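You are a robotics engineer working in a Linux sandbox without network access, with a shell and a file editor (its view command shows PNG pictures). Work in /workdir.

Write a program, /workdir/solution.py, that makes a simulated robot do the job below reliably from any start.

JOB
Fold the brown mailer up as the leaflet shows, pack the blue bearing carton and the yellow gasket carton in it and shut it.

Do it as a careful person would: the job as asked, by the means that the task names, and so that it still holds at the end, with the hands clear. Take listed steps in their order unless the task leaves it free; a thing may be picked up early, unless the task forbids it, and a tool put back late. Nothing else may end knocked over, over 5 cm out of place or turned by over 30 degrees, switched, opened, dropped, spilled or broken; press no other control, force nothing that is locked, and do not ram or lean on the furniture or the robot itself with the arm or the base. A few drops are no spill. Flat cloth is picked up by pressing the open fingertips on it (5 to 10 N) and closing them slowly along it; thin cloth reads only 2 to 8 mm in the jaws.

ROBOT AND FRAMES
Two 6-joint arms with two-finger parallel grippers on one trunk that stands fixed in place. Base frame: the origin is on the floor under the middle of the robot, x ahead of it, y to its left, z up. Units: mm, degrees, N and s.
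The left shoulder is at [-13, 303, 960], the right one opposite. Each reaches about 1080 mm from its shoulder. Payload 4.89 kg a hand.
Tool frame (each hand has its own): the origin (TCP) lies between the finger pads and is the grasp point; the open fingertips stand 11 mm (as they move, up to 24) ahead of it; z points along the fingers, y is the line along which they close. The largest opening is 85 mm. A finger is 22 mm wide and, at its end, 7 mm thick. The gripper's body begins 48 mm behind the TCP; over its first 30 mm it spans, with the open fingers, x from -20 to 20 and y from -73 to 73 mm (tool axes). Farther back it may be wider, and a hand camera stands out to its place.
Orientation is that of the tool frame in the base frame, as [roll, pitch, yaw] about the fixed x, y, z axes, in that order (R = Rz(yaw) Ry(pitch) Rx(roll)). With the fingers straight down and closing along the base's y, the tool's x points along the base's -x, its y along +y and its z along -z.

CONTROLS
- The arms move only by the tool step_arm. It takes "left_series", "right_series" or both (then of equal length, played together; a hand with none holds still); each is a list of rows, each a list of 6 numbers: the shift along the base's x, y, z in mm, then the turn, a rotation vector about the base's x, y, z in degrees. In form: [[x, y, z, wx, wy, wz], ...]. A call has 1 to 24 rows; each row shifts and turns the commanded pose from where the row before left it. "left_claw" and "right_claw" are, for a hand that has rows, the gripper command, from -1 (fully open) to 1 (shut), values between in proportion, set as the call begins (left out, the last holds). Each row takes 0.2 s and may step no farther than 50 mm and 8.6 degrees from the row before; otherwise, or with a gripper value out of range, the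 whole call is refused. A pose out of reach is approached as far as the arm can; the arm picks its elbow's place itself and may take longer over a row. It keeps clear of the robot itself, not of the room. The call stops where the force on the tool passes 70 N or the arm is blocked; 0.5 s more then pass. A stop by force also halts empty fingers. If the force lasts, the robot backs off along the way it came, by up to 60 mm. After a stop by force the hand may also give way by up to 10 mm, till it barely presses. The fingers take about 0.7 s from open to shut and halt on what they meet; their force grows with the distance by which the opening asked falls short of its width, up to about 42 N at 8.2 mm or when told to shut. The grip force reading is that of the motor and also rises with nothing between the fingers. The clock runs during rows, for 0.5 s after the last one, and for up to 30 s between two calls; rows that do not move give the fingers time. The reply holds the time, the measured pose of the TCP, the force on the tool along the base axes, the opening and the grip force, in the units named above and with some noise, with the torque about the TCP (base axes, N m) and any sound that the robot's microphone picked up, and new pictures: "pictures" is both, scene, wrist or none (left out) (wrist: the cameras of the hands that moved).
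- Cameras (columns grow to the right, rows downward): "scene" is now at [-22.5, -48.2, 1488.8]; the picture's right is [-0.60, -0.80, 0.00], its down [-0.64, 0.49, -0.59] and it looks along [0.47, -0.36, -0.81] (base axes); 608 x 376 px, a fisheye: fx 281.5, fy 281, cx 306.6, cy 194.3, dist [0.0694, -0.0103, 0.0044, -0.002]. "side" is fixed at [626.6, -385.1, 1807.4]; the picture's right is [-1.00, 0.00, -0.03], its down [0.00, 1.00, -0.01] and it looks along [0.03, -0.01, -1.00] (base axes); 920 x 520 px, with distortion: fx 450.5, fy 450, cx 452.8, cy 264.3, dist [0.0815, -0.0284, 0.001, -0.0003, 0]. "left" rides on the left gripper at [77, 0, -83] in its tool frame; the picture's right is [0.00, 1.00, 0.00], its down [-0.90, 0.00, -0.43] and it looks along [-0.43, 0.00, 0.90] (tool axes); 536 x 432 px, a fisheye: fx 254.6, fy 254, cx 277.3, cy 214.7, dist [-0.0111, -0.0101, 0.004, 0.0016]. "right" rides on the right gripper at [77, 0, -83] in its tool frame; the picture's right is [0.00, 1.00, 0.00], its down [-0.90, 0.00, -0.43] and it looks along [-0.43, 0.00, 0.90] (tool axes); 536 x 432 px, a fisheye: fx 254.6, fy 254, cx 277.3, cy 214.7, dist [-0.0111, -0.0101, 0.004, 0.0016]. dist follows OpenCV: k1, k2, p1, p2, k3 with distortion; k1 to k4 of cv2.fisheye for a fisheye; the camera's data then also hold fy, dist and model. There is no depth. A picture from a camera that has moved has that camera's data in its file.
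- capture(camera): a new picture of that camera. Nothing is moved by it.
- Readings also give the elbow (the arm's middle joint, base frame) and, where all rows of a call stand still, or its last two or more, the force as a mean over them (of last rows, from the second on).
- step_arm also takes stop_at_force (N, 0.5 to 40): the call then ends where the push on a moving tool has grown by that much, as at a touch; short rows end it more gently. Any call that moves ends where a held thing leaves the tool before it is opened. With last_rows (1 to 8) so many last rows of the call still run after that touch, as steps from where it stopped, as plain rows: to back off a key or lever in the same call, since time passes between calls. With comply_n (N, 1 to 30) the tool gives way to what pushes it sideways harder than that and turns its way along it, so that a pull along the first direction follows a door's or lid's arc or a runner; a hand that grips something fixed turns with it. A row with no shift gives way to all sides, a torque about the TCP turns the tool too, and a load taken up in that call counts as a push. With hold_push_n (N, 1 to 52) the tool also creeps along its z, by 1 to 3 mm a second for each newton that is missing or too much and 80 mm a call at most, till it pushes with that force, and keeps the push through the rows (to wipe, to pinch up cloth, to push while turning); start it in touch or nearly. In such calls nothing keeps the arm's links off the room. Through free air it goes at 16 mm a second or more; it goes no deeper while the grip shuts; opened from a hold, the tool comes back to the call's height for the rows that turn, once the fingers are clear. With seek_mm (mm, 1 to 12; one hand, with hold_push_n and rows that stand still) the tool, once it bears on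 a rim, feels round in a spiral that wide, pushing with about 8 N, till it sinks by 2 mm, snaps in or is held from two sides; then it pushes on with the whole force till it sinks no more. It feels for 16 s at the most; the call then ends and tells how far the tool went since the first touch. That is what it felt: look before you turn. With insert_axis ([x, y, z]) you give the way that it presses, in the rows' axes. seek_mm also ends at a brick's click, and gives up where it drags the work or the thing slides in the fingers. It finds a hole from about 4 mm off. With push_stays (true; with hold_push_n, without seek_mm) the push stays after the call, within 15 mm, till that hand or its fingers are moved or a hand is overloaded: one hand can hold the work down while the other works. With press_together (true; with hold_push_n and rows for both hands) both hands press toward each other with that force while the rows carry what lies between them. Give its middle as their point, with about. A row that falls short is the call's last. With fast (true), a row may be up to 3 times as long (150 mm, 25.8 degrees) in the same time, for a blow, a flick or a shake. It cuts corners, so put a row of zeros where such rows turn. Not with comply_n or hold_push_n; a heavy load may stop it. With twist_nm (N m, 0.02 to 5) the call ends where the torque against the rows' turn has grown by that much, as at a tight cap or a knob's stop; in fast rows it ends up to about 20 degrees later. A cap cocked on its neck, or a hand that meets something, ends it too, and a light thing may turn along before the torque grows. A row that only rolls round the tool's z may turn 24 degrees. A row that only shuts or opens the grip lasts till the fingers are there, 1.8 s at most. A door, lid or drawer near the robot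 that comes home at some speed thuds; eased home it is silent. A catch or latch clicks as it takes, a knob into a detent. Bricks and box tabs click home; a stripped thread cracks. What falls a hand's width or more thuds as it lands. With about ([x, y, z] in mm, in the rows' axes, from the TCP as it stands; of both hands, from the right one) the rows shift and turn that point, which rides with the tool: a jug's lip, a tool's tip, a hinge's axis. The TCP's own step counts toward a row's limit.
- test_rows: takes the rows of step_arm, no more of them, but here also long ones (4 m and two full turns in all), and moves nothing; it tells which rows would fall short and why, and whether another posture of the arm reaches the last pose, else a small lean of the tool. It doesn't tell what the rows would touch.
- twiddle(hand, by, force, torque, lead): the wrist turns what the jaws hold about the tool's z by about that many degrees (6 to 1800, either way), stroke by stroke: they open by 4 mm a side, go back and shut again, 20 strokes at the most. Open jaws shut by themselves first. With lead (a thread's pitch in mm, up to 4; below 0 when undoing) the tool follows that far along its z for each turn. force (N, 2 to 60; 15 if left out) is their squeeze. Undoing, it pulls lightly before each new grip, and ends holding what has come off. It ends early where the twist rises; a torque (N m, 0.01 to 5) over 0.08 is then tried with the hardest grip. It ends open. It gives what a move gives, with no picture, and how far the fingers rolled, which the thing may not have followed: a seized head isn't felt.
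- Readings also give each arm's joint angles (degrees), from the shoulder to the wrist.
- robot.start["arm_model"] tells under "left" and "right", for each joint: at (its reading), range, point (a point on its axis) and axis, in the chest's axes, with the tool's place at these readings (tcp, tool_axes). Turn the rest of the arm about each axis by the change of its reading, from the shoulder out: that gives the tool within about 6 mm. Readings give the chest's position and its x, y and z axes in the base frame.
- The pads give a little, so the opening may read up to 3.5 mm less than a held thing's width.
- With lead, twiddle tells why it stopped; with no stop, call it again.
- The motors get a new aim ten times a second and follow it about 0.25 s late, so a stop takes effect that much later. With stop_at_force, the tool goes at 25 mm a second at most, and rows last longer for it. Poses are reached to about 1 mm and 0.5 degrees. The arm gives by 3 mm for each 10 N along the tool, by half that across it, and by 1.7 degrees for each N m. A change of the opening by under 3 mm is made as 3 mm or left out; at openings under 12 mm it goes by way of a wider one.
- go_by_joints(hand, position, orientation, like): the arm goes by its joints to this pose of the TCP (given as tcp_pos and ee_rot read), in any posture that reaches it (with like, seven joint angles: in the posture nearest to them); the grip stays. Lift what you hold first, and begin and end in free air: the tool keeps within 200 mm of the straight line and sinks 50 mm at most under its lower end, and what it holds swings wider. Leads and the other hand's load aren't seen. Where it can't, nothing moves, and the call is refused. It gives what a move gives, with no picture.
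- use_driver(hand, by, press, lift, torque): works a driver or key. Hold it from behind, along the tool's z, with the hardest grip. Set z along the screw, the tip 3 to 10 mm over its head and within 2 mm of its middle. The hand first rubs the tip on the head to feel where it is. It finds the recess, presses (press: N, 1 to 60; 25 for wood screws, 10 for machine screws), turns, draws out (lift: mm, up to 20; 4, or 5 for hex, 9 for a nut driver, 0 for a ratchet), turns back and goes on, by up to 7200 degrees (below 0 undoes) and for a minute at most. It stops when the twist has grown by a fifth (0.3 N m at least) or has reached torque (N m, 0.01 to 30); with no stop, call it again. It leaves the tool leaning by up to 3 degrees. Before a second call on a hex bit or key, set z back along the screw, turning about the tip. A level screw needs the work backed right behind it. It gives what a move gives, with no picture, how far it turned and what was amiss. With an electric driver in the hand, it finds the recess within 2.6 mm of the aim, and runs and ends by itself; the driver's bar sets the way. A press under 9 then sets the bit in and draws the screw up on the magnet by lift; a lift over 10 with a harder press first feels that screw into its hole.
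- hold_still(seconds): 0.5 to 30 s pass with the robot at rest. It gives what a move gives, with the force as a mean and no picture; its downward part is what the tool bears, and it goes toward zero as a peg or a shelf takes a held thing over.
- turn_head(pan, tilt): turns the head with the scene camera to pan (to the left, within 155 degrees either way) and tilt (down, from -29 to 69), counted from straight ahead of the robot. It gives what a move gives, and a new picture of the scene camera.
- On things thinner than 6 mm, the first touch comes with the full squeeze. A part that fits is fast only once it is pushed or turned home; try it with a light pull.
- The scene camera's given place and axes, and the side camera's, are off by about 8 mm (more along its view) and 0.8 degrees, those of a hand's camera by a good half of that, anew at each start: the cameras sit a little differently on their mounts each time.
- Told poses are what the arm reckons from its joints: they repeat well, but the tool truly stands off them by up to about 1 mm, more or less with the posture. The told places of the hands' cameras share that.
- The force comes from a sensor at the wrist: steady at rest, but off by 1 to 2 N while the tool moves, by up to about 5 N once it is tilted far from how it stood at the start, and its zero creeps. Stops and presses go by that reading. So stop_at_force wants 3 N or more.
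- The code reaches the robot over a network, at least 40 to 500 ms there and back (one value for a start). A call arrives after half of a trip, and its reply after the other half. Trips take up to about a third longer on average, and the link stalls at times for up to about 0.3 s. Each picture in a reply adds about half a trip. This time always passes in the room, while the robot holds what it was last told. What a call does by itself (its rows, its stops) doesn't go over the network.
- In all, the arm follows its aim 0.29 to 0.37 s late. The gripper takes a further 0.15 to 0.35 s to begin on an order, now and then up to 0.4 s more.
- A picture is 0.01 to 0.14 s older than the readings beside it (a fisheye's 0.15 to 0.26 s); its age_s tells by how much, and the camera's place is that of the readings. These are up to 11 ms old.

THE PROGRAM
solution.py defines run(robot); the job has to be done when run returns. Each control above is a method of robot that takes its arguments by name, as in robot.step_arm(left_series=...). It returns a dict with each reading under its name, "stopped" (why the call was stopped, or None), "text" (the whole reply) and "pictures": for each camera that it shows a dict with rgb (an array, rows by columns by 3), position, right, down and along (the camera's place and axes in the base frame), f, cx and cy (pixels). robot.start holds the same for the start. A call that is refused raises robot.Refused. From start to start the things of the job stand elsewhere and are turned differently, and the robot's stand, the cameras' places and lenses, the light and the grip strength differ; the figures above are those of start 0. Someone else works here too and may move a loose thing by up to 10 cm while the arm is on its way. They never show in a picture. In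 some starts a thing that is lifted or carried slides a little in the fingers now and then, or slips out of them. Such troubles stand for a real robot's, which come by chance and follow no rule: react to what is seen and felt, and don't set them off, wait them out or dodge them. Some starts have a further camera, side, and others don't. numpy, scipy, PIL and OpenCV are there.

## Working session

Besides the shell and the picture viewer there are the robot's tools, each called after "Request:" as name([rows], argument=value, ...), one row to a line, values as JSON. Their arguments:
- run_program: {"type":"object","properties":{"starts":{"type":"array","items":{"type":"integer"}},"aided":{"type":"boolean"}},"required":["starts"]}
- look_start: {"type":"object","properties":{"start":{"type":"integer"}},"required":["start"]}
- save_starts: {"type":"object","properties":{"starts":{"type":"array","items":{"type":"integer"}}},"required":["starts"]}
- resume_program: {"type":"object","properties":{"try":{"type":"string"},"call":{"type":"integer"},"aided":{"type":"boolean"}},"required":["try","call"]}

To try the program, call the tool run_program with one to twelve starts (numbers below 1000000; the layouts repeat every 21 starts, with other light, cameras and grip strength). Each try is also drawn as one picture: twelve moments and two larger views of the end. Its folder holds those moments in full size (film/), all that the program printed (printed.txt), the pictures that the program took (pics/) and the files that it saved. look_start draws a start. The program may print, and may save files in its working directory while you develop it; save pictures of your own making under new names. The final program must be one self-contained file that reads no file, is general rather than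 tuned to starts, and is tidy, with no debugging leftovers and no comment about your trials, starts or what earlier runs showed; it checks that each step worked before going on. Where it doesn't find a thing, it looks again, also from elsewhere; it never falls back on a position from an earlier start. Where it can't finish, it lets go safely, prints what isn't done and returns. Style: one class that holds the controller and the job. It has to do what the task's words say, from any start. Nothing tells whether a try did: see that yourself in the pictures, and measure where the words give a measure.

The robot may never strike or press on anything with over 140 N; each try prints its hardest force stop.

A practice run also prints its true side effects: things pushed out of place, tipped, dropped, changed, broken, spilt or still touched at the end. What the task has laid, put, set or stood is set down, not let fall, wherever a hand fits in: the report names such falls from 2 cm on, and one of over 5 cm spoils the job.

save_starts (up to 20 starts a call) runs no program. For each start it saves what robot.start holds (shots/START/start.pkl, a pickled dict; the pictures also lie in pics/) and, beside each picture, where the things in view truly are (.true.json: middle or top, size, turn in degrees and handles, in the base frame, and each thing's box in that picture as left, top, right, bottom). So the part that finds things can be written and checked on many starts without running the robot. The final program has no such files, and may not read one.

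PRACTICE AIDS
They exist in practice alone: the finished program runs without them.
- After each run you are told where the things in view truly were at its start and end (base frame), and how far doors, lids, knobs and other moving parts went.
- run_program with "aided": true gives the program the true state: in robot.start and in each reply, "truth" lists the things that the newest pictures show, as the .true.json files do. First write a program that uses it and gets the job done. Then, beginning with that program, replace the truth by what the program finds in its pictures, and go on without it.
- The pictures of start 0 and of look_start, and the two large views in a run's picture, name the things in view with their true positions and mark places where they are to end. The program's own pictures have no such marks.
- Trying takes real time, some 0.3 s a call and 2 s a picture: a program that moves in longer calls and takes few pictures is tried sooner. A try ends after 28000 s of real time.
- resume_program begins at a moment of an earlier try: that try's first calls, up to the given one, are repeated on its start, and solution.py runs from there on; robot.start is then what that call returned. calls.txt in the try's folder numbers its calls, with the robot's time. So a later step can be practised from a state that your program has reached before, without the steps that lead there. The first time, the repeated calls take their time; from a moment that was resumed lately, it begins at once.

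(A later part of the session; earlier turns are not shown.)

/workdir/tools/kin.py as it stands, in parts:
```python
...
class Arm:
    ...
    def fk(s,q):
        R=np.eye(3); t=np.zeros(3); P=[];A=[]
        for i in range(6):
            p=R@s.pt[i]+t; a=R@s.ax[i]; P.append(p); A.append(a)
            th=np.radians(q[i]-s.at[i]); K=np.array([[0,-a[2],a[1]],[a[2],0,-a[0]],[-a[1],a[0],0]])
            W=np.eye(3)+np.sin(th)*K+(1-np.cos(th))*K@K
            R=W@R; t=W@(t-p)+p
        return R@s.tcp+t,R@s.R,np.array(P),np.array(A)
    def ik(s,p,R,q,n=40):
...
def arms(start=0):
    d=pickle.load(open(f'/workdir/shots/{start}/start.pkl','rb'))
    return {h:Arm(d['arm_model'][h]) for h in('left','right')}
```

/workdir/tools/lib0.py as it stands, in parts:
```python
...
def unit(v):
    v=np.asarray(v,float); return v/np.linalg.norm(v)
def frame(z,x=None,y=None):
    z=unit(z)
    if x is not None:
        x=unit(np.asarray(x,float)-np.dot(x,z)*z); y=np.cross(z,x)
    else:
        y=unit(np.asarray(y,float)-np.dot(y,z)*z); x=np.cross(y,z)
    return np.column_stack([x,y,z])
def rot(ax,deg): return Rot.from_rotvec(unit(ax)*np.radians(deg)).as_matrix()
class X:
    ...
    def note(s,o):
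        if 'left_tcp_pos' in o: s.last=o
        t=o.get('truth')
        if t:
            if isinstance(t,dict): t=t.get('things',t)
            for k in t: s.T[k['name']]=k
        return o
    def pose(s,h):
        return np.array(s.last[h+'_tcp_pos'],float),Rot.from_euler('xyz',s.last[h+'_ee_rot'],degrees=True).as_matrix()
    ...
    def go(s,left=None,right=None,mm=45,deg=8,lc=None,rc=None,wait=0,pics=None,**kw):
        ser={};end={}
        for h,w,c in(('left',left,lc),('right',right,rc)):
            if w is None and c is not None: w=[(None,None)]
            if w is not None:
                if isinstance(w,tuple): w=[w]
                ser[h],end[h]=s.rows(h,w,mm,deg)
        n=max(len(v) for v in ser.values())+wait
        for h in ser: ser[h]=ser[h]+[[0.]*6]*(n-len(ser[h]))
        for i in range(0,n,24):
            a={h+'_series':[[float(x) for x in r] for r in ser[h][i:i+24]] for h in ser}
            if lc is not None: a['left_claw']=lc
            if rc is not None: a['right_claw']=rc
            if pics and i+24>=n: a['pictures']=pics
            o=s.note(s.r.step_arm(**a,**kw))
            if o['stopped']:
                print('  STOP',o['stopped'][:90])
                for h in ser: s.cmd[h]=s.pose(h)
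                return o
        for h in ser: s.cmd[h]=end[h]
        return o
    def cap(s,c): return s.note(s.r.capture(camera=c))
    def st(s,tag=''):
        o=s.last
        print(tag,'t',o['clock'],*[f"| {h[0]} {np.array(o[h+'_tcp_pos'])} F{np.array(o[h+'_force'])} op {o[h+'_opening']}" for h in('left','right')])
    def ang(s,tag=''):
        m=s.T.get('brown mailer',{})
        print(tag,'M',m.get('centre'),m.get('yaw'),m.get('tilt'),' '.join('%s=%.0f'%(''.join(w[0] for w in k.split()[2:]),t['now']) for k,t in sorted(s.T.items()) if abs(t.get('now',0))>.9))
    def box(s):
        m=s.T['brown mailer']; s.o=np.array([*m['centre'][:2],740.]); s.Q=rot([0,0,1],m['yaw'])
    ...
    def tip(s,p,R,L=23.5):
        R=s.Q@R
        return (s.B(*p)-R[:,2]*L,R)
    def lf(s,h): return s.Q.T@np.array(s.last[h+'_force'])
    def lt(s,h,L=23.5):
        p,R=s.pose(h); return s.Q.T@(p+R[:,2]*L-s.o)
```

```bash
cd /workdir && cat > tools/chk.py <<'E'
import sys; sys.path.insert(0,'/workdir/tools')
from kin import *
from lib0 import unit,frame,rot
from scipy.spatial.transform import Slerp
A=arms(0)
def links(h,q):
    t,R,P,Ax=A[h].fk(q); z=R[:,2]; w=P[5]-100*z
    sh=P[1]; el=P[2]; w1=P[3]; w2=P[4]
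    u=unit(w2-w1); v=unit(w-w2)
    caps=[(el,w1,45),(w1-50*u,w2,40),(w2-50*v,w,40),(w-50*z,P[5]+60*z,40),(P[5]+60*z-25*R[:,1],P[5]+60*z+25*R[:,1],38),(t+R@[40,0,-88],t+R@[77,0,-88],22)]
    return np.array([[*(a+(b-a)*k),r] for a,b,r in caps for k in np.linspace(0,1,6)])
def track(h,way,q=None,edge=635,other=None,name=''):
    q=A[h].at.copy() if q is None else q
    p0,R0=A[h].fk(q)[:2]; lo=q.copy(); hi=q.copy(); err=0; clr=1e9; gap=1e9
    for p,R in way:
        w=Rot.from_matrix(R@R0.T).as_rotvec(); n=int(max(1,np.linalg.norm(p-p0)/40,np.linalg.norm(w)/.15))
        for k in np.arange(1,n+1)/n:
            q,e=A[h].ik(p0+(p-p0)*k,Rot.from_rotvec(w*k).as_matrix()@R0,q); err=max(err,e); lo=np.minimum(lo,q); hi=np.maximum(hi,q)
            L=links(h,q); d=np.hypot(np.maximum(edge-L[:,0],0),np.maximum(L[:,2]-740,0))-L[:,3]; clr=min(clr,d.min())
            if other is not None:
                M=links(*other); gap=min(gap,(np.linalg.norm(L[:,None,:3]-M[None,:,:3],axis=2)-L[:,None,3]-M[None,:,3]).min())
        p0,R0=p,R
    m=np.minimum(lo-A[h].rng[:,0],A[h].rng[:,1]-hi)
    print(f'{name:14s}{h[0]} err {err:5.1f} table {clr:4.0f} gap {min(gap,999):4.0f} margins',np.round(m).astype(int),'q5',int(lo[4]),int(hi[4]),'end',np.round(q).astype(int))
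    return q
def BF(c,yaw):
    Q=rot([0,0,1],yaw); o=np.array([c[0],c[1],740.])
    return lambda p,R,L=23.5:(o+Q@np.array(p,float)-Q@R[:,2]*L,Q@R)
c=lambda a:np.cos(np.radians(a)); s=lambda a:np.sin(np.radians(a))
E
cat > tmp/k.py <<'E'
import sys; sys.path.insert(0,'/workdir/tools')
from chk import *
for edge in(585,690):
  print('edge',edge); yc=-20
  B=BF((edge+92,yc),-90)
  def hold(B,a,x=-60,r=35):
      return B((x,-56.5-r*c(a),1.4+r*s(a)),frame((0,c(a),-s(a)),x=(-1,0,0)))
  p,R=hold(B,10)
  ql=track('left',[(p+[-100,0,150],R),(p+[-60,0,0],R)]+[hold(B,a) for a in(10,30,60,90)],edge=edge,name='pinch')
  B2=BF((edge+65,yc),160)
  ql2=track('left',[hold(BF((edge+80,yc),-150),90),hold(B2,90)],ql,edge=edge,name='turn')
  def sw(a,e,az,x=55,r=45):
      d=np.array([-s(az)*c(e),-c(az)*c(e),-s(e)])
      return B2((x,56.5+r*c(a)+8*s(a),1.4+r*s(a)-8*c(a)),frame(d,x=(0,.5,-1)))
  p,R=sw(0,12,15)
  qr=track('right',[(p+[-150,-100,150],R),(p+[-100,-60,-50],R),(p+[0,0,-50],R),sw(0,12,15),sw(30,15,15),sw(60,35,10),sw(90,50,0),sw(130,50,0),sw(178,50,0)],edge=edge,other=('left',ql2),name='back')
  def side(B,sg,x,z,e,y=0): return B((sg*x,y,z),frame((-sg*c(e),0,-s(e)),x=(0,-1,0)))
  qr=track('right',[side(B,1,215,5,35),side(B,1,100,90,40),side(B,1,80,60,60),side(B,1,90,30,90)],edge=edge,other=('left',ql),name='roll R')
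  ql3=track('left',[side(B,-1,215,5,35),side(B,-1,100,90,40),side(B,-1,80,60,60),side(B,-1,90,30,90)],edge=edge,other=('right',qr),name='roll L')
E
python3 tmp/k.py
```

```text
edge 585
pinch         l err   0.0 table   66 gap  999 margins [121  39  40  14  27  93] q5 90 142 end [ 23  38  92 130  90 -67]
turn          l err   0.0 table  102 gap  999 margins [147  62  67 143  80  -3] q5 90 90 end [  22   50   69  119   90 -178]
back          r err   0.0 table   22 gap   76 margins [122  21  -9  -1  80  65] q5 12 89 end [ 13  42 116 183  57 -50]
roll R        r err   0.0 table    7 gap   53 margins [133  67  47 135  80 138] q5 37 89 end [ 15  40  89 129  90  15]
roll L        l err   0.0 table    7 gap   48 margins [138  67  57 133  80 143] q5 36 90 end [ 19  42  85 128  90  19]
edge 690
pinch         l err   0.0 table   66 gap  999 margins [127  38  49  22  32  91] q5 90 137 end [ 20  48  72 121  90 -70]
turn          l err   0.0 table  102 gap  999 margins [150  48  39 152  80  -6] q5 90 90 end [  19   64   41  105   90 -181]
back          r err   0.0 table   22 gap   76 margins [132  30   7  13  80 109] q5 16 89 end [ 11  48 100 171  56 -52]
roll R        r err   0.0 table    7 gap   53 margins [133  58  48 146  80 138] q5 37 89 end [ 13  51  68 119  90  13]
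roll L        l err   0.0 table    7 gap   54 margins [138  58  61 142  80 143] q5 36 90 end [ 16  53  63 117  90  16]
```

```bash
cd /workdir && cat > tmp/k.py <<'E'
import sys; sys.path.insert(0,'/workdir/tools')
from chk import *
def hold(B,a,x=-60,r=35):
    return B((x,-56.5-r*c(a),1.4+r*s(a)),frame((0,c(a),-s(a)),x=(-1,0,0)))
for yc,yaws,cx,az,xx in [(0,(-150,175),60,30,60),(40,(-150,175),60,30,60),(0,(-20,60,125),85,0,20),(40,(-20,60,125),85,0,20),(40,(-20,60,135),85,0,40)]:
 for edge in(585,690):
  print('edge',edge,yc,yaws)
  B=BF((edge+92,yc),-90)
  ql,_=A['left'].ik(*hold(B,90),[23,38,92,130,90,-67])
  B2=BF((edge+cx,yc),yaws[-1])
  ql2=track('left',[hold(BF((edge+80,yc),y),90) for y in yaws[:-1]]+[hold(B2,90)],ql,edge=edge,name='turn')
  def sw(a,e,az,x=xx,r=45):
      d=np.array([-s(az)*c(e),-c(az)*c(e),-s(e)])
      return B2((x,56.5+r*c(a)+8*s(a),1.4+r*s(a)-8*c(a)),frame(d,x=(0,.5,-1)))
  p,R=sw(0,15,az)
  q0,e=A['right'].ik(p+[0,0,-60],R,[0,60,140,250,50,-50],100)
  qr=track('right',[sw(0,15,az),sw(30,18,az),sw(60,35,az),sw(90,50,az/2),sw(130,55,0),sw(178,55,0)],q0,edge=edge,other=('left',ql2),name='back'); print('   q0',np.round(q0))
E
python3 tmp/k.py
```

```text
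edge 585 0 (-150, 175)
turn          l err   0.0 table  102 gap  999 margins [149  66  70 142  80   9] q5 90 90 end [  19   46   77  123   90 -166]
back          r err   0.0 table   15 gap   72 margins [156  32  33  15 113 105] q5 34 57 end [ 14  39 111 163  57 -68]
   q0 [ -3.  80. 115. 258.  35. -36.]
edge 690 0 (-150, 175)
turn          l err   0.0 table  102 gap  999 margins [152  53  50 151  80   7] q5 90 90 end [  17   59   52  111   90 -168]
back          r err   0.0 table   15 gap   72 margins [159  33  49  31 113 103] q5 35 56 end [ 11  47  94 152  57 -70]
   q0 [ -2.  79. 100. 242.  36. -35.]
edge 585 40 (-150, 175)
turn          l err   0.0 table  102 gap  999 margins [152  68  66 140  80   6] q5 90 90 end [  16   44   81  125   90 -169]
back          r err   0.0 table   15 gap   72 margins [152  32  37  14 112 110] q5 40 57 end [ 18  41 108 164  58 -63]
   q0 [  3.  80. 112. 259.  40. -31.]
edge 690 40 (-150, 175)
turn          l err   0.0 table  102 gap  999 margins [155  56  55 149  80   4] q5 90 90 end [  14   56   57  113   90 -171]
back          r err   0.0 table   15 gap   72 margins [155  33  52  30 113 107] q5 39 57 end [ 15  49  91 152  57 -66]
   q0 [  2.  79.  98. 243.  40. -32.]
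edge 585 0 (-20, 60, 125)
turn          l err   0.0 table  102 gap  999 margins [141  57  57 142  80  27] q5 90 90 end [ 23  55  59 114  90 148]
back          r err   0.0 table   43 gap   50 margins [147  31  38   6  87 164] q5 72 83 end [ 23  45 108 187  83 -10]
   q0 [ 17.  81. 112. 267.  72.  -5.]
edge 690 0 (-20, 60, 125)
turn          l err   0.0 table  102 gap  999 margins [144  38  20 151  80  30] q5 90 90 end [ 20  74  22  96  90 145]
back          r err   0.0 table   43 gap   50 margins [151  33  53  20  89 161] q5 68 81 end [ 19  51  92 177  81 -13]
   q0 [ 13.  79. 100. 253.  69.  -6.]
edge 585 40 (-20, 60, 125)
turn          l err   0.0 table  102 gap  999 margins [144  60  63 140  80  30] q5 90 90 end [ 20  52  65 117  90 145]
back          r err   0.0 table   43 gap   50 margins [143  32  43  10  85 168] q5 77 85 end [ 27  47 104 185  85  -7]
   q0 [ 22.  80. 109. 263.  78.  -3.]
edge 690 40 (-20, 60, 125)
turn          l err   0.0 table  102 gap  999 margins [147  44  31 149  80  32] q5 90 90 end [ 18  68  33 101  90 143]
back          r err   0.0 table   43 gap   50 margins [147  32  57  23  87 164] q5 73 82 end [ 23  53  87 175  83 -10]
   q0 [ 18.  80.  96. 250.  73.  -5.]
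edge 585 40 (-20, 60, 135)
turn          l err   0.0 table  102 gap  999 margins [144  60  64 140  80  21] q5 90 90 end [ 19  52  66 118  90 154]
back          r err   0.0 table   34 gap   60 margins [144  32  41  10  91 158] q5 62 79 end [ 26  46 105 184  79 -16]
   q0 [ 16.  80. 110. 263.  62.  -8.]
edge 690 40 (-20, 60, 135)
turn          l err   0.0 table  102 gap  999 margins [147  45  33 149  80  23] q5 90 90 end [ 17  67  35 102  90 152]
back          r err   0.0 table   34 gap   60 margins [148  33  56  24  93 155] q5 58 76 end [ 22  52  88 174  77 -19]
   q0 [ 13.  79.  97. 249.  59.  -9.]
```

```bash
cd /workdir && cat > tools/lib1.py <<'E'
def c(a): return np.cos(np.radians(a))
def s(a): return np.sin(np.radians(a))
def wrap(a): return (a+180)%360-180
def claw(w): return float(np.clip(1-w/42.5,-1,1))
def tipl(w): return float(np.interp(w,[0,10,30,42,52,65,75,85],[23.5,23.7,22.8,21.6,19.8,17,14.1,10.7]))
DOWN=lambda yaw:rot([0,0,1],yaw)@frame((0,0,-1),x=(-1,0,0))
HOME={'left':(np.array([560,380,1060.]),DOWN(0)),'right':(np.array([560,-520,1060.]),DOWN(0))}
class Y(X):
    def mv(s,h,way,w=None,**kw):
        if w is not None: kw['lc' if h=='left' else 'rc']=claw(w)
        return s.go(**{h:way},**kw)
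    def see(s,tag='',cams=('side',)):
        for k in cams: s.cap(k)
        s.box(); s.yaw=s.T['brown mailer']['yaw']; s.ang(tag)
    def setbox(s,xy,yaw): s.o=np.array([xy[0],xy[1],740.]); s.yaw=yaw; s.Q=rot([0,0,1],yaw)
    def touch(s,p,n,R,w=0):
        n=np.asarray(n,float)
        return s.tip(np.asarray(p,float)+n*(1.4+11*abs(R[:,0]@n)+7*abs(R[:,1]@n)),R,tipl(w))
    def carry(s,h,name,to,width):
        t=s.T[name]; yaw=t['yaw']; per=90 if 'blue' in name else 180; yaw=(yaw+per/2)%per-per/2
        R=DOWN(yaw); p=np.array([*t['centre'][:2],740+4+tipl(width)])
        s.mv(h,[(p+[0,0,120],R),(p,R)],w=width+22); s.mv(h,(None,None),w=width-2,wait=5); s.st('grip')
        q=np.array([*to,p[2]]); s.mv(h,[(p+[0,0,60],R),(q+[0,0,60],DOWN(0)),(q+[0,0,6],DOWN(0))]); s.mv(h,(q,None),mm=3)
        s.mv(h,(None,None),w=width+22,wait=3); s.mv(h,(q+[0,0,150],None))
    def drag(s,h,side,dxy,dyaw,force=15,mm=15,deg=6):
        p=s.B(side*128,0,2.8+10.7); yaw=(s.yaw+dyaw/2+90)%180-90-dyaw/2; R=DOWN(yaw)
        s.mv(h,[(p+[0,0,60],R),(p+[0,0,6],R)],w=85); s.mv(h,(p-[0,0,6],R),mm=3,stop_at_force=4)
        z=s.pose(h)[0][2]; p[2]=z-.3*(force-4)
        s.mv(h,(p,R),wait=1); f=s.last[h+'_force']
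        q=s.o+[*dxy,0]+rot([0,0,1],dyaw)@(p-s.o)
        s.mv(h,(q,DOWN(yaw+dyaw)),mm=mm,deg=deg); print('drag',np.round(dxy),round(dyaw),'z',z,f,s.last[h+'_force'])
        for _ in range(3):
            if not s.mv(h,(q+[0,0,80],None))['stopped']: break
E
cat > tmp/e.py <<'E'
def run(robot):
    x=Y(robot); edge=635
    x.carry('left','blue bearing carton',(800,235),52)
    x.mv('left',HOME['left']); x.see('s')
    for i,(f,mm) in enumerate([(15,15),(25,15),(25,40),(20,25),(20,25),(20,25)]):
        d=np.array([edge+92,-60])-x.o[:2]; dy=wrap(-90-x.yaw)
        if np.linalg.norm(d)<4 and abs(dy)<2: break
        d*=min(1,80/np.linalg.norm(d))
        x.drag('right',1,d,dy,f,mm); x.see('d')
    x.mv('right',HOME['right']); x.see('end')
E
cat tools/lib0.py tools/lib1.py tmp/e.py > solution.py
```

```text
(no output)
```

Request:
run_program(starts=[4], aided=true)

```text
start 4: the program ran to its end; ended at 76 s after 47 calls; force stops 0; side effects: none; picture: runs/015_start4/film.png
truly, at the start (base frame, mm): brown mailer middle [789.0, -264.0, 741.0], turned -86.0 degrees; blue bearing carton middle [809.0, 65.0, 749.0], turned 123.0 degrees; brown mailer inside top [793.0, -263.0, 743.0], turned -86.0 degrees; yellow gasket carton middle [760.0, -614.0, 750.0], turned 70.0 degrees; brown mailer left inner wall middle [777.0, -70.0, 741.0], turned to 0.0 degrees (shut 90.0, open 0.0); brown mailer left front ear middle [695.0, -154.0, 741.0], turned to -0.0 degrees (shut 90.0, open 0.0); brown mailer left wall top middle [779.0, -104.0, 741.0], turned to 0.0 degrees (shut 90.0, open 0.0); brown mailer left outer wall middle [781.0, -139.0, 741.0], turned to -0.0 degrees (shut 90.0, open 0.0); brown mailer right front ear middle [710.0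, -384.0, 741.0], turned to -0.0 degrees (shut 90.0, open 0.0); brown mailer front wall middle [701.0, -269.0, 741.0], turned to 0.0 degrees (shut 90.0, open 0.0); brown mailer left back ear middle [868.0, -143.0, 741.0], turned to 0.0 degrees (shut 90.0, open 0.0); brown mailer right inner wall middle [801.0, -457.0, 741.0], turned to 0.0 degrees (shut 90.0, open 0.0); brown mailer right wall top middle [799.0, -423.0, 741.0], turned to 0.0 degrees (shut 90.0, open 0.0); brown mailer right outer wall middle [797.0, -388.0, 741.0], turned to -0.0 degrees (shut 90.0, open 0.0)
truly, at the end (base frame, mm): brown mailer middle [732.0, -62.0, 742.0], turned -91.0 degrees; blue bearing carton middle [800.0, 235.0, 749.0], turned 90.0 degrees; brown mailer inside top [736.0, -62.0, 743.0], turned -91.0 degrees; yellow gasket carton middle [760.0, -614.0, 750.0], turned 70.0 degrees; brown mailer left inner wall middle [734.0, 132.0, 742.0], turned to 0.0 degrees (shut 90.0, open 0.0); brown mailer right inner wall middle [729.0, -256.0, 742.0], turned to 0.0 degrees (shut 90.0, open 0.0)
truly, parts that move: brown mailer left inner wall turns from 90 (shut) to 0 (open) degrees: 0 at the start, 0 to 0 on the way, 0 at the end; brown mailer left front ear turns from 90 (shut) to 0 (open) degrees: -0 at the start, -0 to -0 on the way, 0 at the end; brown mailer left wall top turns from 90 (shut) to 0 (open) degrees: 0 at the start, 0 to 0 on the way, 0 at the end; brown mailer left outer wall turns from 90 (shut) to 0 (open) degrees: -0 at the start, -0 to -0 on the way, 0 at the end; brown mailer right front ear turns from 90 (shut) to 0 (open) degrees: -0 at the start, -0 to 0.1 on the way, 0.1 at the end; brown mailer front wall turns from 90 (shut) to 0 (open) degrees: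 0 at the start, 0 to 0 on the way, 0 at the end; brown mailer left back ear turns from 90 (shut) to 0 (open) degrees: 0 at the start, 0 to 0 on the way, 0 at the end; brown mailer right inner wall turns from 90 (shut) to 0 (open) degrees: 0 at the start, 0 to 0 on the way, 0 at the end
grip t 5.3 | l [809.   65.2 764. ] F[-0.3 -0.3  0.3] op 52.1 | r [ 482.3 -475.8 1006.5] F[-0.2 -0.4  0.6] op 85.1
s M [789.0, -264.0, 741.0] -86.0 0 
  STOP stopped in row 4 (right hand): the force on the tool changed by as much as was asked; the 
drag [-23.  77.] -4 z 753.4 [0.5, -2.0, 5.6] [0.2, -2.1, 5.5]
d M [781.0, -210.0, 742.0] -92.0 0 
  STOP stopped in row 4 (right hand): the force on the tool changed by as much as was asked; the 
drag [-27.  75.] 2 z 753.4 [-3.2, -0.4, 12.0] [2.0, -4.1, 9.9]
d M [766.0, -144.0, 742.0] -93.0 0 
  STOP stopped in row 4 (right hand): the force on the tool changed by as much as was asked; the 
drag [-34.  73.] 3 z 753.4 [-2.7, -0.3, 12.8] [0.9, -3.4, 10.9]
d M [741.0, -75.0, 742.0] -92.0 0 
  STOP stopped in row 4 (right hand): the force on the tool changed by as much as was asked; the 
drag [-14.  15.] 2 z 753.4 [0.6, -0.3, 9.0] [2.1, -2.8, 8.6]
d M [736.0, -65.0, 742.0] -92.0 0 
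  STOP stopped in row 4 (right hand): the force on the tool changed by as much as was asked; the 
drag [-9.  5.] 2 z 753.3 [-2.5, -0.3, 9.7] [2.3, -3.3, 8.4]
d M [733.0, -62.0, 742.0] -91.0 0 
  STOP stopped in row 4 (right hand): the force on the tool changed by as much as was asked; the 
drag [-6.  2.] 1 z 753.3 [-1.3, 2.8, 10.1] [2.7, -0.8, 8.9]
d M [732.0, -62.0, 742.0] -91.0 0 
end M [732.0, -62.0, 742.0] -91.0 0
```

```bash
cd /workdir && cat >> tools/lib1.py <<'E'
    def hold(s,a,r=46,x=60,w=3,dz=0):
        return s.tip((x,-56.5-r*c(a),1.4+r*np.sin(np.radians(a))+dz),frame((0,c(a),-np.sin(np.radians(a))),x=(np.sign(x),0,0)),tipl(w))
    def turn(s,h,xy,dyaw,lift=2):
        p,R=s.cmd[h]; o=s.o.copy(); n=int(abs(dyaw)//8)+1; way=[]
        for k in np.arange(1,n+1)/n:
            W=rot([0,0,1],dyaw*k); way.append((o+k*(np.array([*xy,740.])-o)+W@(p-o)+[0,0,lift*(k<1)],W@R))
        s.mv(h,way,deg=8.3); s.setbox(xy,s.yaw+dyaw)
E
cat > tmp/e.py <<'E'
def run(robot):
    x=Y(robot); edge=635; x.see('s')
    p,R=x.hold(12)
    x.mv('right',[(p+[-30,0,150],frame((1,0,-1),x=R[:,0])),(p+[-45,0,10],R),(p,R)],w=40); x.st('at')
    x.mv('right',(None,None),w=0,wait=5); x.st('pinched')
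    x.mv('right',[x.hold(a) for a in range(18,91,6)]); x.see('up'); x.st()
    x.turn('right',(edge+85,-60),-215); x.see('turned'); x.st()
    def sw(a,e,xx=-20,r=45):
        return x.touch((xx,56.5+r*c(a),1.4+r*s(a)),(0,s(a),-c(a)),frame((0,-c(e),-s(e)),x=(0,.5,-1)))
    p,R=sw(0,15); back=-R[:,2]*[1,1,0]
    x.mv('left',[(p+[0,150,200]+back*20,frame((1,-.6,-1),x=(-1,.6,0))),(p+[60,230,120],R)],w=0); x.st('pre'); x.cap('scene'); x.cap('side')
E
cat tools/lib0.py tools/lib1.py tmp/e.py > solution.py
```

```text
(no output)
```

Request:
resume_program(try="runs/015_start4", call=47, aided=true)

```text
start 4: the program ran to its end; ended at 101 s after 11 calls; force stops 0; side effects: spares box front is still touched; picture: runs/016_start4/film.png
truly, at the start (base frame, mm): brown mailer middle [789.0, -264.0, 741.0], turned -86.0 degrees; blue bearing carton middle [809.0, 65.0, 749.0], turned 123.0 degrees; brown mailer inside top [793.0, -263.0, 743.0], turned -86.0 degrees; yellow gasket carton middle [760.0, -614.0, 750.0], turned 70.0 degrees; brown mailer left inner wall middle [777.0, -70.0, 741.0], turned to 0.0 degrees (shut 90.0, open 0.0); brown mailer left front ear middle [695.0, -154.0, 741.0], turned to -0.0 degrees (shut 90.0, open 0.0); brown mailer left wall top middle [779.0, -104.0, 741.0], turned to 0.0 degrees (shut 90.0, open 0.0); brown mailer left outer wall middle [781.0, -139.0, 741.0], turned to -0.0 degrees (shut 90.0, open 0.0); brown mailer right front ear middle [710.0, -384.0, 741.0], turned to -0.0 degrees (shut 90.0, open 0.0); brown mailer front wall middle [701.0, -269.0, 741.0], turned to 0.0 degrees (shut 90.0, open 0.0); brown mailer left back ear middle [868.0, -143.0, 741.0], turned to 0.0 degrees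 (shut 90.0, open 0.0); brown mailer right inner wall middle [801.0, -457.0, 741.0], turned to 0.0 degrees (shut 90.0, open 0.0); brown mailer right wall top middle [799.0, -423.0, 741.0], turned to 0.0 degrees (shut 90.0, open 0.0); brown mailer right outer wall middle [797.0, -388.0, 741.0], turned to -0.0 degrees (shut 90.0, open 0.0)
truly, at the end (base frame, mm): brown mailer middle [723.0, -63.0, 742.0], turned 54.0 degrees; blue bearing carton middle [800.0, 235.0, 749.0], turned 90.0 degrees; brown mailer inside top [719.0, -60.0, 743.0], turned 54.0 degrees; yellow gasket carton middle [760.0, -614.0, 750.0], turned 70.0 degrees; brown mailer right front ear middle [837.0, -3.0, 772.0], turned to 0.1 degrees (shut 90.0, open 0.0); brown mailer front wall middle [770.0, -96.0, 773.0], turned to 87.4 degrees (shut 90.0, open 0.0); brown mailer right outer wall middle [796.0, 39.0, 742.0], turned to 0.2 degrees (shut 90.0, open 0.0); brown mailer right wall top middle [816.0, 67.0, 742.0], turned to 0.3 degrees (shut 90.0, open 0.0); brown mailer right lid wing middle [643.0, 125.0, 742.0], turned to 0.4 degrees (shut 90.0, open 0.0); brown mailer right inner wall middle [836.0, 95.0, 742.0], turned to 0.0 degrees (shut 90.0, open 0.0); brown mailer right back ear middle [720.0, 81.0, 742.0], turned to 0.8 degrees (shut 90.0, open 0.0); brown mailer back wall middle [651.0, -11.0, 742.0], turned to 0.1 degrees (shut 90.0, open 0.0); brown mailer left front ear middle [702.0, -190.0, 772.0], turned to 0.0 degrees (shut 90.0, open 0.0); brown mailer left outer wall middle [649.0, -164.0, 742.0], turned to 0.0 degrees (shut 90.0, open 0.0); brown mailer lid middle [581.0, 40.0, 742.0], turned to -0.2 degrees (shut 90.0, open 0.0); brown mailer tuck flap middle [514.0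, 88.0, 741.0], turned to 0.0 degrees (shut 90.0, open 0.0)
truly, parts that move: brown mailer left inner wall turns from 90 (shut) to 0 (open) degrees: 0 at the start, 0 to 0 on the way, 0 at the end; brown mailer left front ear turns from 90 (shut) to 0 (open) degrees: -0 at the start, -0 to -0 on the way, 0 at the end; brown mailer left wall top turns from 90 (shut) to 0 (open) degrees: 0 at the start, 0 to 0 on the way, 0 at the end; brown mailer left outer wall turns from 90 (shut) to 0 (open) degrees: -0 at the start, -0.1 to -0 on the way, 0 at the end; brown mailer right front ear turns from 90 (shut) to 0 (open) degrees: -0 at the start, -0 to 0.1 on the way, 0.1 at the end; brown mailer front wall turns from 90 (shut) to 0 (open) degrees: 0 at the start, 0 to 87.4 on the way, 87.4 at the end; brown mailer left back ear turns from 90 (shut) to 0 (open) degrees: 0 at the start, 0 to 0 on the way, 0 at the end; brown mailer right inner wall turns from 90 (shut) to 0 (open) degrees: 0 at the start, 0 to 0 on the way, 0 at the end
s M [732.0, -62.0, 742.0] -91.0 0 
at t 81.8 | l [ 560.2  379.4 1060.1] F[ 0.3 -0.2 -0.4] op 74.2 | r [ 606.4 -120.6  756.6] F[ 0.6 -1.7 -4.9] op 39.6
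pinched t 85.0 | l [ 560.1  379.4 1060. ] F[-0.1  0.  -0.4] op 74.2 | r [ 606.6 -120.6  757. ] F[ 1.  -1.4 -3.9] op 3.6
up M [737.0, -62.0, 742.0] -91.0 0 fw=85
 t 88.5 | l [ 560.1  379.4 1060.1] F[ 0.1  0.1 -0.3] op 74.2 | r [ 675.  -121.5  813.2] F[0.  1.2 2.1] op 3.6
turned M [722.0, -63.0, 742.0] 54.0 0 fw=87
 t 96.3 | l [ 560.1  379.3 1060.1] F[-0.3  0.3 -0.7] op 74.2 | r [805.6 -48.4 813.1] F[-1.   1.4  2. ] op 3.6
pre t 100.2 | l [669.2 223.8 856. ] F[-1.5 -1.8 -3.4] op 0.0 | r [805.6 -47.6 813.1] F[-0.9  0.1  3.8] op 3.3
```

```bash
cd /workdir && ls runs/016_start4/pics; cat runs/016_start4/calls.txt | tail -12; cat > tools/m.py <<'E'
import sys,cv2,glob,numpy as np
# m.py out scale file[:x0,y0,x1,y1] ...
out=sys.argv[1]; H=int(sys.argv[2]); ims=[]
for a in sys.argv[3:]:
    f,_,r=a.partition(':'); im=cv2.imread(sorted(glob.glob(f))[-1])
    if r: x0,y0,x1,y1=map(int,r.split(',')); im=im[y0:y1,x0:x1]
    ims.append(cv2.resize(im,(int(im.shape[1]*H/im.shape[0]),H),interpolation=cv2.INTER_CUBIC))
rows=[[]]
for im in ims:
    if rows[-1] and sum(i.shape[1] for i in rows[-1])+im.shape[1]>1500: rows.append([])
    rows[-1].append(im)
rows=[np.hstack(r) for r in rows]; W=max(r.shape[1] for r in rows)
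cv2.imwrite(out,np.vstack([np.pad(r,((0,0),(0,W-r.shape[1]),(0,0))) for r in rows]))
E
python3 tools/m.py tmp/v.png 420 'runs/016_start4/pics/*side.png' 'runs/016_start4/pics/*scene.png'
```

```text
060_side.json
060_side.png
061_side.json
061_side.png
067_side.json
067_side.png
071_side.json
071_side.png
074_scene.json
074_scene.png
075_side.json
075_side.png
47 76.1 s capture
48 76.6 s capture
49 81.8 s step_arm
50 85.0 s step_arm
51 88.5 s step_arm
52 88.8 s capture
53 94.8 s step_arm
54 96.3 s step_arm
55 96.7 s capture
56 100.2 s step_arm
57 100.5 s capture
58 101.0 s capture
```

View /workdir/tmp/v.png

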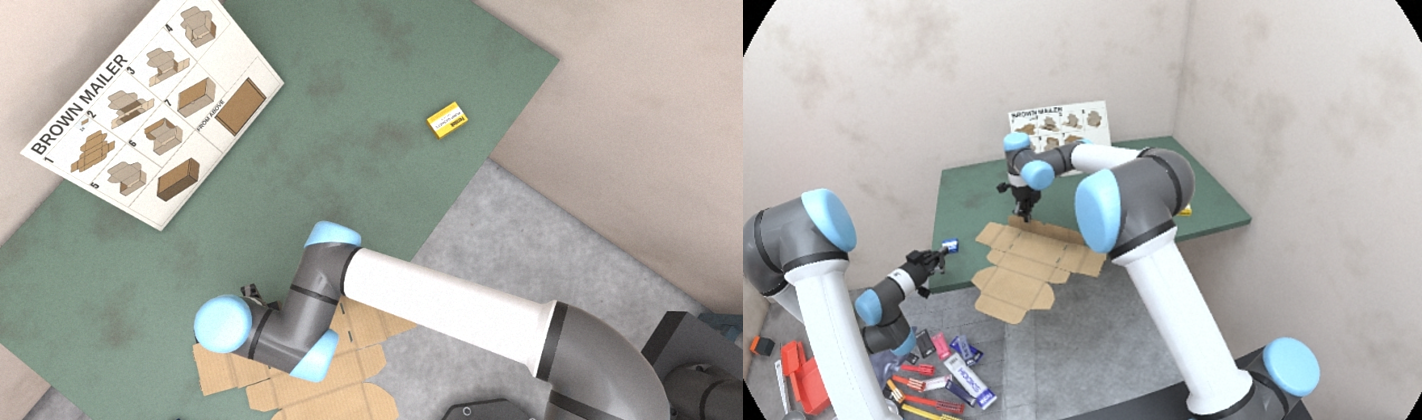

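```bash
cd /workdir && cat > tmp/e.py <<'E'
def run(robot):
    x=Y(robot); edge=635; x.see('s'); now=(x.o[:2].copy(),x.yaw)
    def sw(a,e,xx=-20,r=45):
        return x.touch((xx,56.5+r*c(a),1.4+r*s(a)),(0,s(a),-c(a)),frame((0,-c(e),-s(e)),x=(0,.5,-1)))
    x.setbox((edge+80,-60),55)
    p,R=sw(0,18); back=-R[:,2]*[1,1,0]
    x.mv('left',[(p+[0,0,100]+back*10,R),(p+[0,0,-120]+back*10,R)],w=0); x.st('pre')
    x.setbox(*now); x.turn('right',(edge+80,-60),-214); x.see('turned',('scene',))
    for seq in ([(0,18)],[(10,18),(20,18),(30,18)],[(40,22),(50,28),(60,35)],[(70,40),(80,45),(90,50)],[(100,50),(110,50),(120,50)],[(130,50),(140,50),(150,50)],[(160,50),(170,50),(180,50)],[(185,50)]):
        x.mv('left',[sw(*k) for k in seq],mm=12,wait=1); x.cap('scene'); x.ang(str(seq[-1])); print('   F',x.lf('left'),x.lf('right'),'tip',x.lt('left'))
    x.cap('side'); x.cap('left')
    x.mv('left',[sw(a,50) for a in range(170,69,-10)],mm=12); x.mv('left',(x.cmd['left'][0]+back*100+[0,0,30],None)); x.see('end',('scene','left'))
E
cat tools/lib0.py tools/lib1.py tmp/e.py > solution.py
```

```text
(no output)
```

Request:
resume_program(try="runs/016_start4", call=52, aided=true)

```text
start 4: the program ran to its end; ended at 128 s after 27 calls; force stops 0; side effects: spares box front is still touched; spares box flap is still touched; picture: runs/017_start4/film.png
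truly, at the start (base frame, mm): brown mailer middle [789.0, -264.0, 741.0], turned -86.0 degrees; blue bearing carton middle [809.0, 65.0, 749.0], turned 123.0 degrees; brown mailer inside top [793.0, -263.0, 743.0], turned -86.0 degrees; yellow gasket carton middle [760.0, -614.0, 750.0], turned 70.0 degrees; brown mailer left inner wall middle [777.0, -70.0, 741.0], turned to 0.0 degrees (shut 90.0, open 0.0); brown mailer left front ear middle [695.0, -154.0, 741.0], turned to -0.0 degrees (shut 90.0, open 0.0); brown mailer left wall top middle [779.0, -104.0, 741.0], turned to 0.0 degrees (shut 90.0, open 0.0); brown mailer left outer wall middle [781.0, -139.0, 741.0], turned to -0.0 degrees (shut 90.0, open 0.0); brown mailer right front ear middle [710.0, -384.0, 741.0], turned to -0.0 degrees (shut 90.0, open 0.0); brown mailer front wall middle [701.0, -269.0, 741.0], turned to 0.0 degrees (shut 90.0, open 0.0); brown mailer left back ear middle [868.0, -143.0, 741.0], turned to 0.0 degrees (shut 90.0, open 0.0); brown mailer right inner wall middle [801.0, -457.0, 741.0], turned to 0.0 degrees (shut 90.0, open 0.0); brown mailer right wall top middle [799.0, -423.0, 741.0], turned to 0.0 degrees (shut 90.0, open 0.0); brown mailer right outer wall middle [797.0, -388.0, 741.0], turned to -0.0 degrees (shut 90.0, open 0.0)
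truly, at the end (base frame, mm): brown mailer middle [723.0, -66.0, 772.0], turned 55.0 degrees; blue bearing carton middle [800.0, 235.0, 749.0], turned 90.0 degrees; brown mailer inside top [721.0, -65.0, 775.0], turned 55.0 degrees; yellow gasket carton middle [760.0, -614.0, 750.0], turned 70.0 degrees; brown mailer right front ear middle [830.0, -1.0, 772.0], turned to -1.4 degrees (shut 90.0, open 0.0); brown mailer front wall middle [764.0, -95.0, 773.0], turned to 119.6 degrees (shut 90.0, open 0.0); brown mailer lid middle [607.0, 15.0, 873.0], turned to 3.0 degrees (shut 90.0, open 0.0); brown mailer right outer wall middle [796.0, 35.0, 772.0], turned to 1.0 degrees (shut 90.0, open 0.0); brown mailer tuck flap middle [555.0, 52.0, 925.0], turned to 0.7 degrees (shut 90.0, open 0.0); brown mailer left lid wing middle [547.0, -70.0, 873.0], turned to 0.0 degrees (shut 90.0, open 0.0); brown mailer right wall top middle [816.0, 64.0, 773.0], turned to 0.3 degrees (shut 90.0, open 0.0); brown mailer back wall middle [663.0, -24.0, 820.0], turned to 4.0 degrees (shut 90.0, open 0.0); brown mailer right back ear middle [731.0, 69.0, 819.0], turned to 0.7 degrees (shut 90.0, open 0.0); brown mailer right lid wing middle [668.0, 101.0, 873.0], turned to 0.4 degrees (shut 90.0, open 0.0); brown mailer right inner wall middle [836.0, 92.0, 773.0], turned to 0.0 degrees (shut 90.0, open 0.0); brown mailer left back ear middle [598.0, -119.0, 819.0], turned to 0.0 degrees (shut 90.0, open 0.0)
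truly, parts that move: brown mailer left inner wall turns from 90 (shut) to 0 (open) degrees: 0 at the start, 0 to 0 on the way, 0 at the end; brown mailer left front ear turns from 90 (shut) to 0 (open) degrees: -0 at the start, -5.2 to -0 on the way, -5.2 at the end; brown mailer left wall top turns from 90 (shut) to 0 (open) degrees: 0 at the start, 0 to 0 on the way, -0 at the end; brown mailer left outer wall turns from 90 (shut) to 0 (open) degrees: -0 at the start, -0.1 to -0 on the way, -0 at the end; brown mailer right front ear turns from 90 (shut) to 0 (open) degrees: -0 at the start, -5.2 to 0.1 on the way, -1.4 at the end; brown mailer front wall turns from 90 (shut) to 0 (open) degrees: 0 at the start, 0 to 138.3 on the way, 119.6 at the end; brown mailer left back ear turns from 90 (shut) to 0 (open) degrees: 0 at the start, 0 to 0 on the way, 0 at the end; brown mailer right inner wall turns from 90 (shut) to 0 (open) degrees: 0 at the start, 0 to 0 on the way, 0 at the end
s M [737.0, -62.0, 742.0] -91.0 0 fw=85
pre t 93.5 | l [593.6   0.4 617.3] F[-2.3 -1.1 -3.5] op 0.0 | r [ 674.6 -121.6  813.1] F[0.  0.9 2.8] op 3.6
turned M [716.0, -61.0, 742.0] 55.0 0 fw=87
(0, 18) M [717.0, -62.0, 754.0] 55.0 12 bw=6 fw=99 l=4
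   F [-2.2  0.8 -4.5] [0.4 0.1 3.7] tip [-20.1 102.2 -10.7]
(30, 18) M [718.0, -63.0, 759.0] 55.0 17 bw=6 fw=104 l=4
   F [-2.1  0.6 -4.3] [0.5 0.1 3.6] tip [-20.1 102.3  13.5]
(60, 35) M [723.0, -66.0, 770.0] 55.0 30 bw=6 fw=118 l=4 row=1
   F [-1.2  1.9 -3.1] [ 0.1 -0.3  3.6] tip [-20.2  88.8  34.6]
(90, 50) M [730.0, -71.0, 781.0] 55.0 43 bw=6 fw=131 l=4 rfe=-1
   F [-0.6  1.5 -2.3] [-0.3 -0.7  3.9] tip [-19.9  66.5  46.8]
(120, 50) M [733.0, -73.0, 784.0] 55.0 48 bw=7 fw=136 lfe=-2 l=3 rfe=-2
   F [-1.1  2.6 -2.1] [ 0.2 -1.5  3.9] tip [-19.9  39.2  43.6]
(150, 50) M [734.0, -75.0, 786.0] 55.0 51 bw=7 fw=138 lfe=-5 l=1 rfe=-5
   F [-0.8  3.  -1.7] [ 0.3 -2.6  3.9] tip [-20.3  20.1  27.5]
(180, 50) M [734.0, -74.0, 785.0] 55.0 50 bw=5 fw=138 lfe=-5 rfe=-5 row=1
   F [-0.7  2.6 -2.2] [ 0.3 -1.8  4. ] tip [-20.5  12.2   9.9]
(185, 50) M [734.0, -74.0, 785.0] 55.0 50 bw=5 fw=138 lfe=-5 rfe=-5 row=1
   F [-1.3  2.5 -1.8] [ 0.4 -1.8  3.8] tip [-19.9  11.5   6.9]
end M [723.0, -66.0, 772.0] 55.0 32 bw=4 fw=120 lfe=-5 l=3 rfe=-1 row=1
```

```bash
cd /workdir; for r in 010_start4 011_start4 012_start4 013_start4 014_start17; do echo == $r; cut -c1-170 runs/$r/printed.txt | head -45; done
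```

```text
== 010_start4
 t 47.4 | l [ 560.3  300.  1000.1] F[ 0.   0.1 -0.4] op 85.1 | r [ 558.9 -188.6  746.2] F[ 0.9 -0.9 -3.8] op 42.2
 t 49.5 | l [ 560.3  299.9 1000. ] F[-0.2 -0.1 -0.5] op 85.1 | r [ 609.5 -189.5  745.4] F[ 0.1 -1.3 -4.1] op 42.2
 t 52.3 | l [ 560.1  299.9 1000.1] F[-0.1  0.1 -0.7] op 85.1 | r [ 609.9 -189.6  748.4] F[ 2.8 -2.6  4.7] op 5.0
 M [728.0, -215.0, 741.0] -90.0 0 fw=6
held 30 [ 1.4 -1.5 -2.7] M -0.85 3.3 M [729.0, -215.0, 743.0] -90.0 1 bw=1 fw=27
   free [ 0.8 -1.  -3.1] M -0.49 85.1 M [732.0, -215.0, 742.0] -90.0 0 fw=11
held 60 [ 0.5 -0.5  2.4] M -0.49 5.3 M [741.0, -215.0, 741.0] -91.0 0 fw=49
   free [ 0.1 -0.3 -2.6] M -0.26 85.1 M [760.0, -216.0, 742.0] -91.0 0 fw=24
held 90 [-0.4  0.3 -0.4] M -0.07 0.0 M [760.0, -216.0, 742.0] -91.0 0 fw=24
   free [-0.6  0.6 -0.4] M -0.14 84.8 M [760.0, -216.0, 742.0] -91.0 0 fw=24
Traceback (most recent call last):
  File "solution.py", line 90, in run
    robot.hold_still(seconds=10); x.cap('right'); rep('   10s')
                                                  ~~~^^^^^^^^^^
  File "solution.py", line 84, in rep
    p,R=x.pose('right'); F=np.array(x.last['right_force']); M=np.array(x.last['right_wrist_torque'])+np.cross(p-hp,F)/1000
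        ~~~~~~^^^^^^^^^
  File "solution.py", line 27, in pose
    return np.array(s.last[h+'_tcp_pos'],float),Rot.from_euler('xyz',s.last[h+'_ee_rot'],degrees=True).as_matrix()
                    ~~~~~~^^^^^^^^^^^^^^
KeyError: 'right_tcp_pos'
== 011_start4
held 95 [-0.1  0.8  3.3] M -0.32 2.6 M [728.0, -214.0, 741.0] -90.0 0 fw=94
   free [ 0.3  0.6 -0.3] M 0.08 85.1 M [774.0, -214.0, 742.0] -90.0 0 fw=48
   away [ 0.6 -0.1 -1.3] M 0.06 85.1 M [774.0, -214.0, 742.0] -90.0 0 fw=48
   10s [ 0.6 -0.1 -1.3] M 0.06 85.1 M [774.0, -214.0, 742.0] -90.0 0 fw=48
held 125 [0.6 0.6 3.8] M -0.35 2.6 M [774.0, -214.0, 742.0] -90.0 0 fw=125
   free [-0.2  1.4  1.5] M -0.20 85.1 M [809.0, -214.0, 742.0] -92.0 0 fw=65
   away [0.3 0.8 0.2] M 0.06 84.8 M [809.0, -214.0, 742.0] -92.0 0 fw=65
   10s [0.3 0.8 0.2] M 0.06 84.8 M [809.0, -214.0, 742.0] -92.0 0 fw=65
held 150 [-0.8  1.4  3.5] M -0.43 2.6 M [809.0, -213.0, 742.0] -90.0 0 fw=128
   free [-0.5  1.6  4. ] M -0.30 86.1 M [820.0, -213.0, 741.0] -91.0 0 fw=73
   away [0.2 1.3 0.7] M -0.02 85.1 M [820.0, -213.0, 742.0] -91.0 0 fw=70
   10s [0.2 1.3 0.7] M -0.02 85.1 M [820.0, -213.0, 742.0] -91.0 0 fw=70
== 012_start4
held [0.  2.  4.5] M -0.25 M [728.0, -214.0, 741.0] -90.0 0 fw=94
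  2 [0.  2.  4.5] M -0.28 M [728.0, -214.0, 741.0] -90.0 0 fw=94
  4 [0.5 2.  4.4] M -0.19 M [728.0, -214.0, 741.0] -90.0 0 fw=94
  8 [0.6 1.9 4.2] M -0.16 M [728.0, -214.0, 741.0] -90.0 0 fw=94
  16 [0.1 1.7 4.3] M -0.26 M [728.0, -214.0, 741.0] -90.0 0 fw=94
   free [ 0.8 -0.8 -3.1] M -0.26 M [753.0, -215.0, 742.0] -91.0 0 fw=49
held [0.4 1.5 2.6] M -0.10 M [754.0, -214.0, 741.0] -90.0 0 fw=94
   free [ 0.7 -0.2 -2.2] M -0.18 M [780.0, -213.0, 742.0] -92.0 0 fw=48
held [0.5 0.7 3. ] M -0.35 M [781.0, -210.0, 742.0] -90.0 0 fw=124
10 [0.  0.9 2.8] M -0.40 M [781.0, -210.0, 742.0] -90.0 0 fw=124
   free [ 0.3 -0.5 -1.4] M -0.05 M [803.0, -210.0, 742.0] -90.0 0 fw=66
== 013_start4
  STOP stopped in row 4 (left hand): the force on the tool changed by as much as was asked; the c
press t 113.1 | l [ 840.8 -143.   767.7] F[-5.4  2.8 17.9] op 0.0 | r [ 700.9 -276.5  807.6] F[ 0.4  0.2 -0.2] op 0.0
150 [ 60.2 -27.3  32.3] [-1.  -2.7  9. ] M [811.0, -215.0, 741.0] -91.0 0 fw=142 lfe=-14 rfe=-14
175 [ 60.2 -19.1  18.9] [-1.4 -4.  20.8] M [812.0, -215.0, 741.0] -91.0 0 fw=160 lfe=-74 rfe=-68
free [ 59.9 -91.3  48.1] [-0.8  0.9 -0.8] M [812.0, -215.0, 741.0] -91.0 0 fw=86 lfe=-36 rfe=-34
back 65 [ 60.4 -61.1  51.6] [0.5 9.  7.5] M [811.0, -215.0, 744.0] -91.0 2 bw=2 fw=68 lfe=-36 rfe=-34
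free [ 59.7 -30.4  84.6] [-0.6  0.2 -0.6] M [811.0, -215.0, 741.0] -91.0 0 fw=80 lfe=-35 rfe=-34
back 35 [ 59.1 -84.8  32.2] [-0.9  1.3  1.4] M [808.0, -215.0, 741.0] -92.0 0 fw=40 lfe=-4 rfe=-4
free [ 59.1 -30.6  84.8] [-0.3  0.2 -1. ] M [808.0, -215.0, 741.0] -92.0 0 fw=69 lfe=-14 rfe=-14
back 5 [ 59.1 -94.    9.8] [0.2 0.4 1.3] M [807.0, -214.0, 741.0] -92.0 0 fw=8
free [ 59.1 -30.6  85.4] [-0.9  0.6 -0.6] M [807.0, -214.0, 741.0] -92.0 0 fw=37 lfe=-4 rfe=-4
  STOP stopped in row 4 (right hand): the force on the tool changed by as much as was asked; the 
fr [124.5  -0.3   3.4] [-0.5 -0.3  4.8] M [807.0, -214.0, 741.0] -92.0 0 fw=38 lfe=-4 rfe=-4
slide [130.5   0.7   3.5] [-3.9  0.7  4.2] M [807.0, -215.0, 741.0] -92.0 0 fw=38 lfe=-4 rfe=-4
slide [138.5   0.7   3.8] [-3.9  1.6  4.4] M [807.0, -215.0, 742.0] -92.0 0 fw=38 lfe=-4 rfe=-4
slide [146.7   1.2   3.6] [-3.7  0.5  4.8] M [807.0, -215.0, 742.0] -92.0 0 fw=38 lfe=-4 rfe=-4
slide [154.4   1.    3.2] [-5.2  0.9  4.7] M [807.0, -216.0, 742.0] -92.0 0 fw=38 lfe=-4 rfe=-4
 M [807.0, -216.0, 742.0] -92.0 0 fw=38 lfe=-4 rfe=-4
== 014_start17
(125, 0) 2 want [ 731.  -321.1  740. ] -87 [ 0.1 -0.6  3.8] [-1.3 -1.5  4.9] M [733.0, -317.0, 742.0] -93.0 0 
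  STOP stopped in row 2 (right hand): the held thing left the tool; the commanded pose is now the
(125, 0) 6 want [ 738.5 -293.3  740. ] -113 [-0.2 -3.  11.5] [2.3 2.1 9.8] M [738.0, -295.0, 742.0] -110.0 0 
(160, 0) 3 want [ 733.8 -318.9  740. ] -90 [ 0.3 -1.6  8.8] [-1.6 -2.9  7.6] M [736.0, -317.0, 742.0] -95.0 0 
(0, 88) 3 want [ 742.3 -293.5  740. ] -115 [ 0.4 -2.1  6.8] [-1.5  1.4  5.8] M [736.0, -317.0, 742.0] -95.0 0 
(0, 0) 2 want [ 706. -267.  740.] -95 [ 0.4 -1.5  6.5] [2.1 1.8 5.5] M [712.0, -280.0, 742.0] -96.0 0 
  STOP stopped in row 2 (right hand): the held thing left the tool; the commanded pose is now the
(0, 0) 6 want [ 742. -330.  740.] -96 [ 0.3 -3.3 14.4] [-2.5 -4.7 12.2] M [743.0, -320.0, 742.0] -95.0 0 
(125, 0) 3 want [ 713. -270.  740.] -95 [-0.8 -0.5  5.3] [2.5 1.4 5.4] M [725.0, -278.0, 742.0] -97.0 0 
```

```bash
cd /workdir && cat >> tools/lib1.py <<'E'
    def press(s,h,p,R,force=18,w=0,via=None):
        q,Q=s.touch((p[0],p[1],1.4),(0,0,1),R,w)
        s.mv(h,(via or [])+[(q-Q[:,2]*110,Q),(q+[0,0,6],Q)],w=w); s.mv(h,(q-[0,0,14],Q),mm=3,stop_at_force=force); print('press',s.lt(h),s.lf(h))
    def F(s,h,t=1.):
        s.note(s.r.hold_still(seconds=t)); return s.lf(h)
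E
sed -i "s/print('  STOP',o\['stopped'\]\[:90\])/print('  STOP',o['stopped'][:90]) if 'as much as was asked' not in o['stopped'] else 0/" tools/lib0.py
cat > tmp/e.py <<'E'
def run(robot):
    x=Y(robot); edge=635; x.see('s')
    x.press('left',(-20,20),frame((.5,0,-1),x=(0,-1,0)))
    R=frame((0,c(20),-s(20)),x=(0,0,-1))
    def sw(a,r=54): return x.touch((50,-56.5-r*c(a),1.4+r*s(a)),(0,-s(a),-c(a)),R)
    p,Q=sw(-8)
    x.mv('right',[(p+[-40,0,150],Q),(p+[-40,0,-5],Q),(p,Q)],w=0); F0=x.F('right',2)
    for a in(2,5,8,12,20,30,45,35,25,10,30,45,60,80,60,40):
        x.mv('right',sw(a),mm=5); F=x.F('right')-F0; x.cap('side'); t=x.T['brown mailer front wall']['now']; q=x.lt('right')+x.Q.T@Q[:,0]*-11
        print(a,'true',t,'F',F,'M %.3f'%(((q[1]+56.5)*-F[2]+(q[2]-1.4)*F[1])/-1000*-1))
E
cat tools/lib0.py tools/lib1.py tmp/e.py > solution.py
```

```text
(no output)
```

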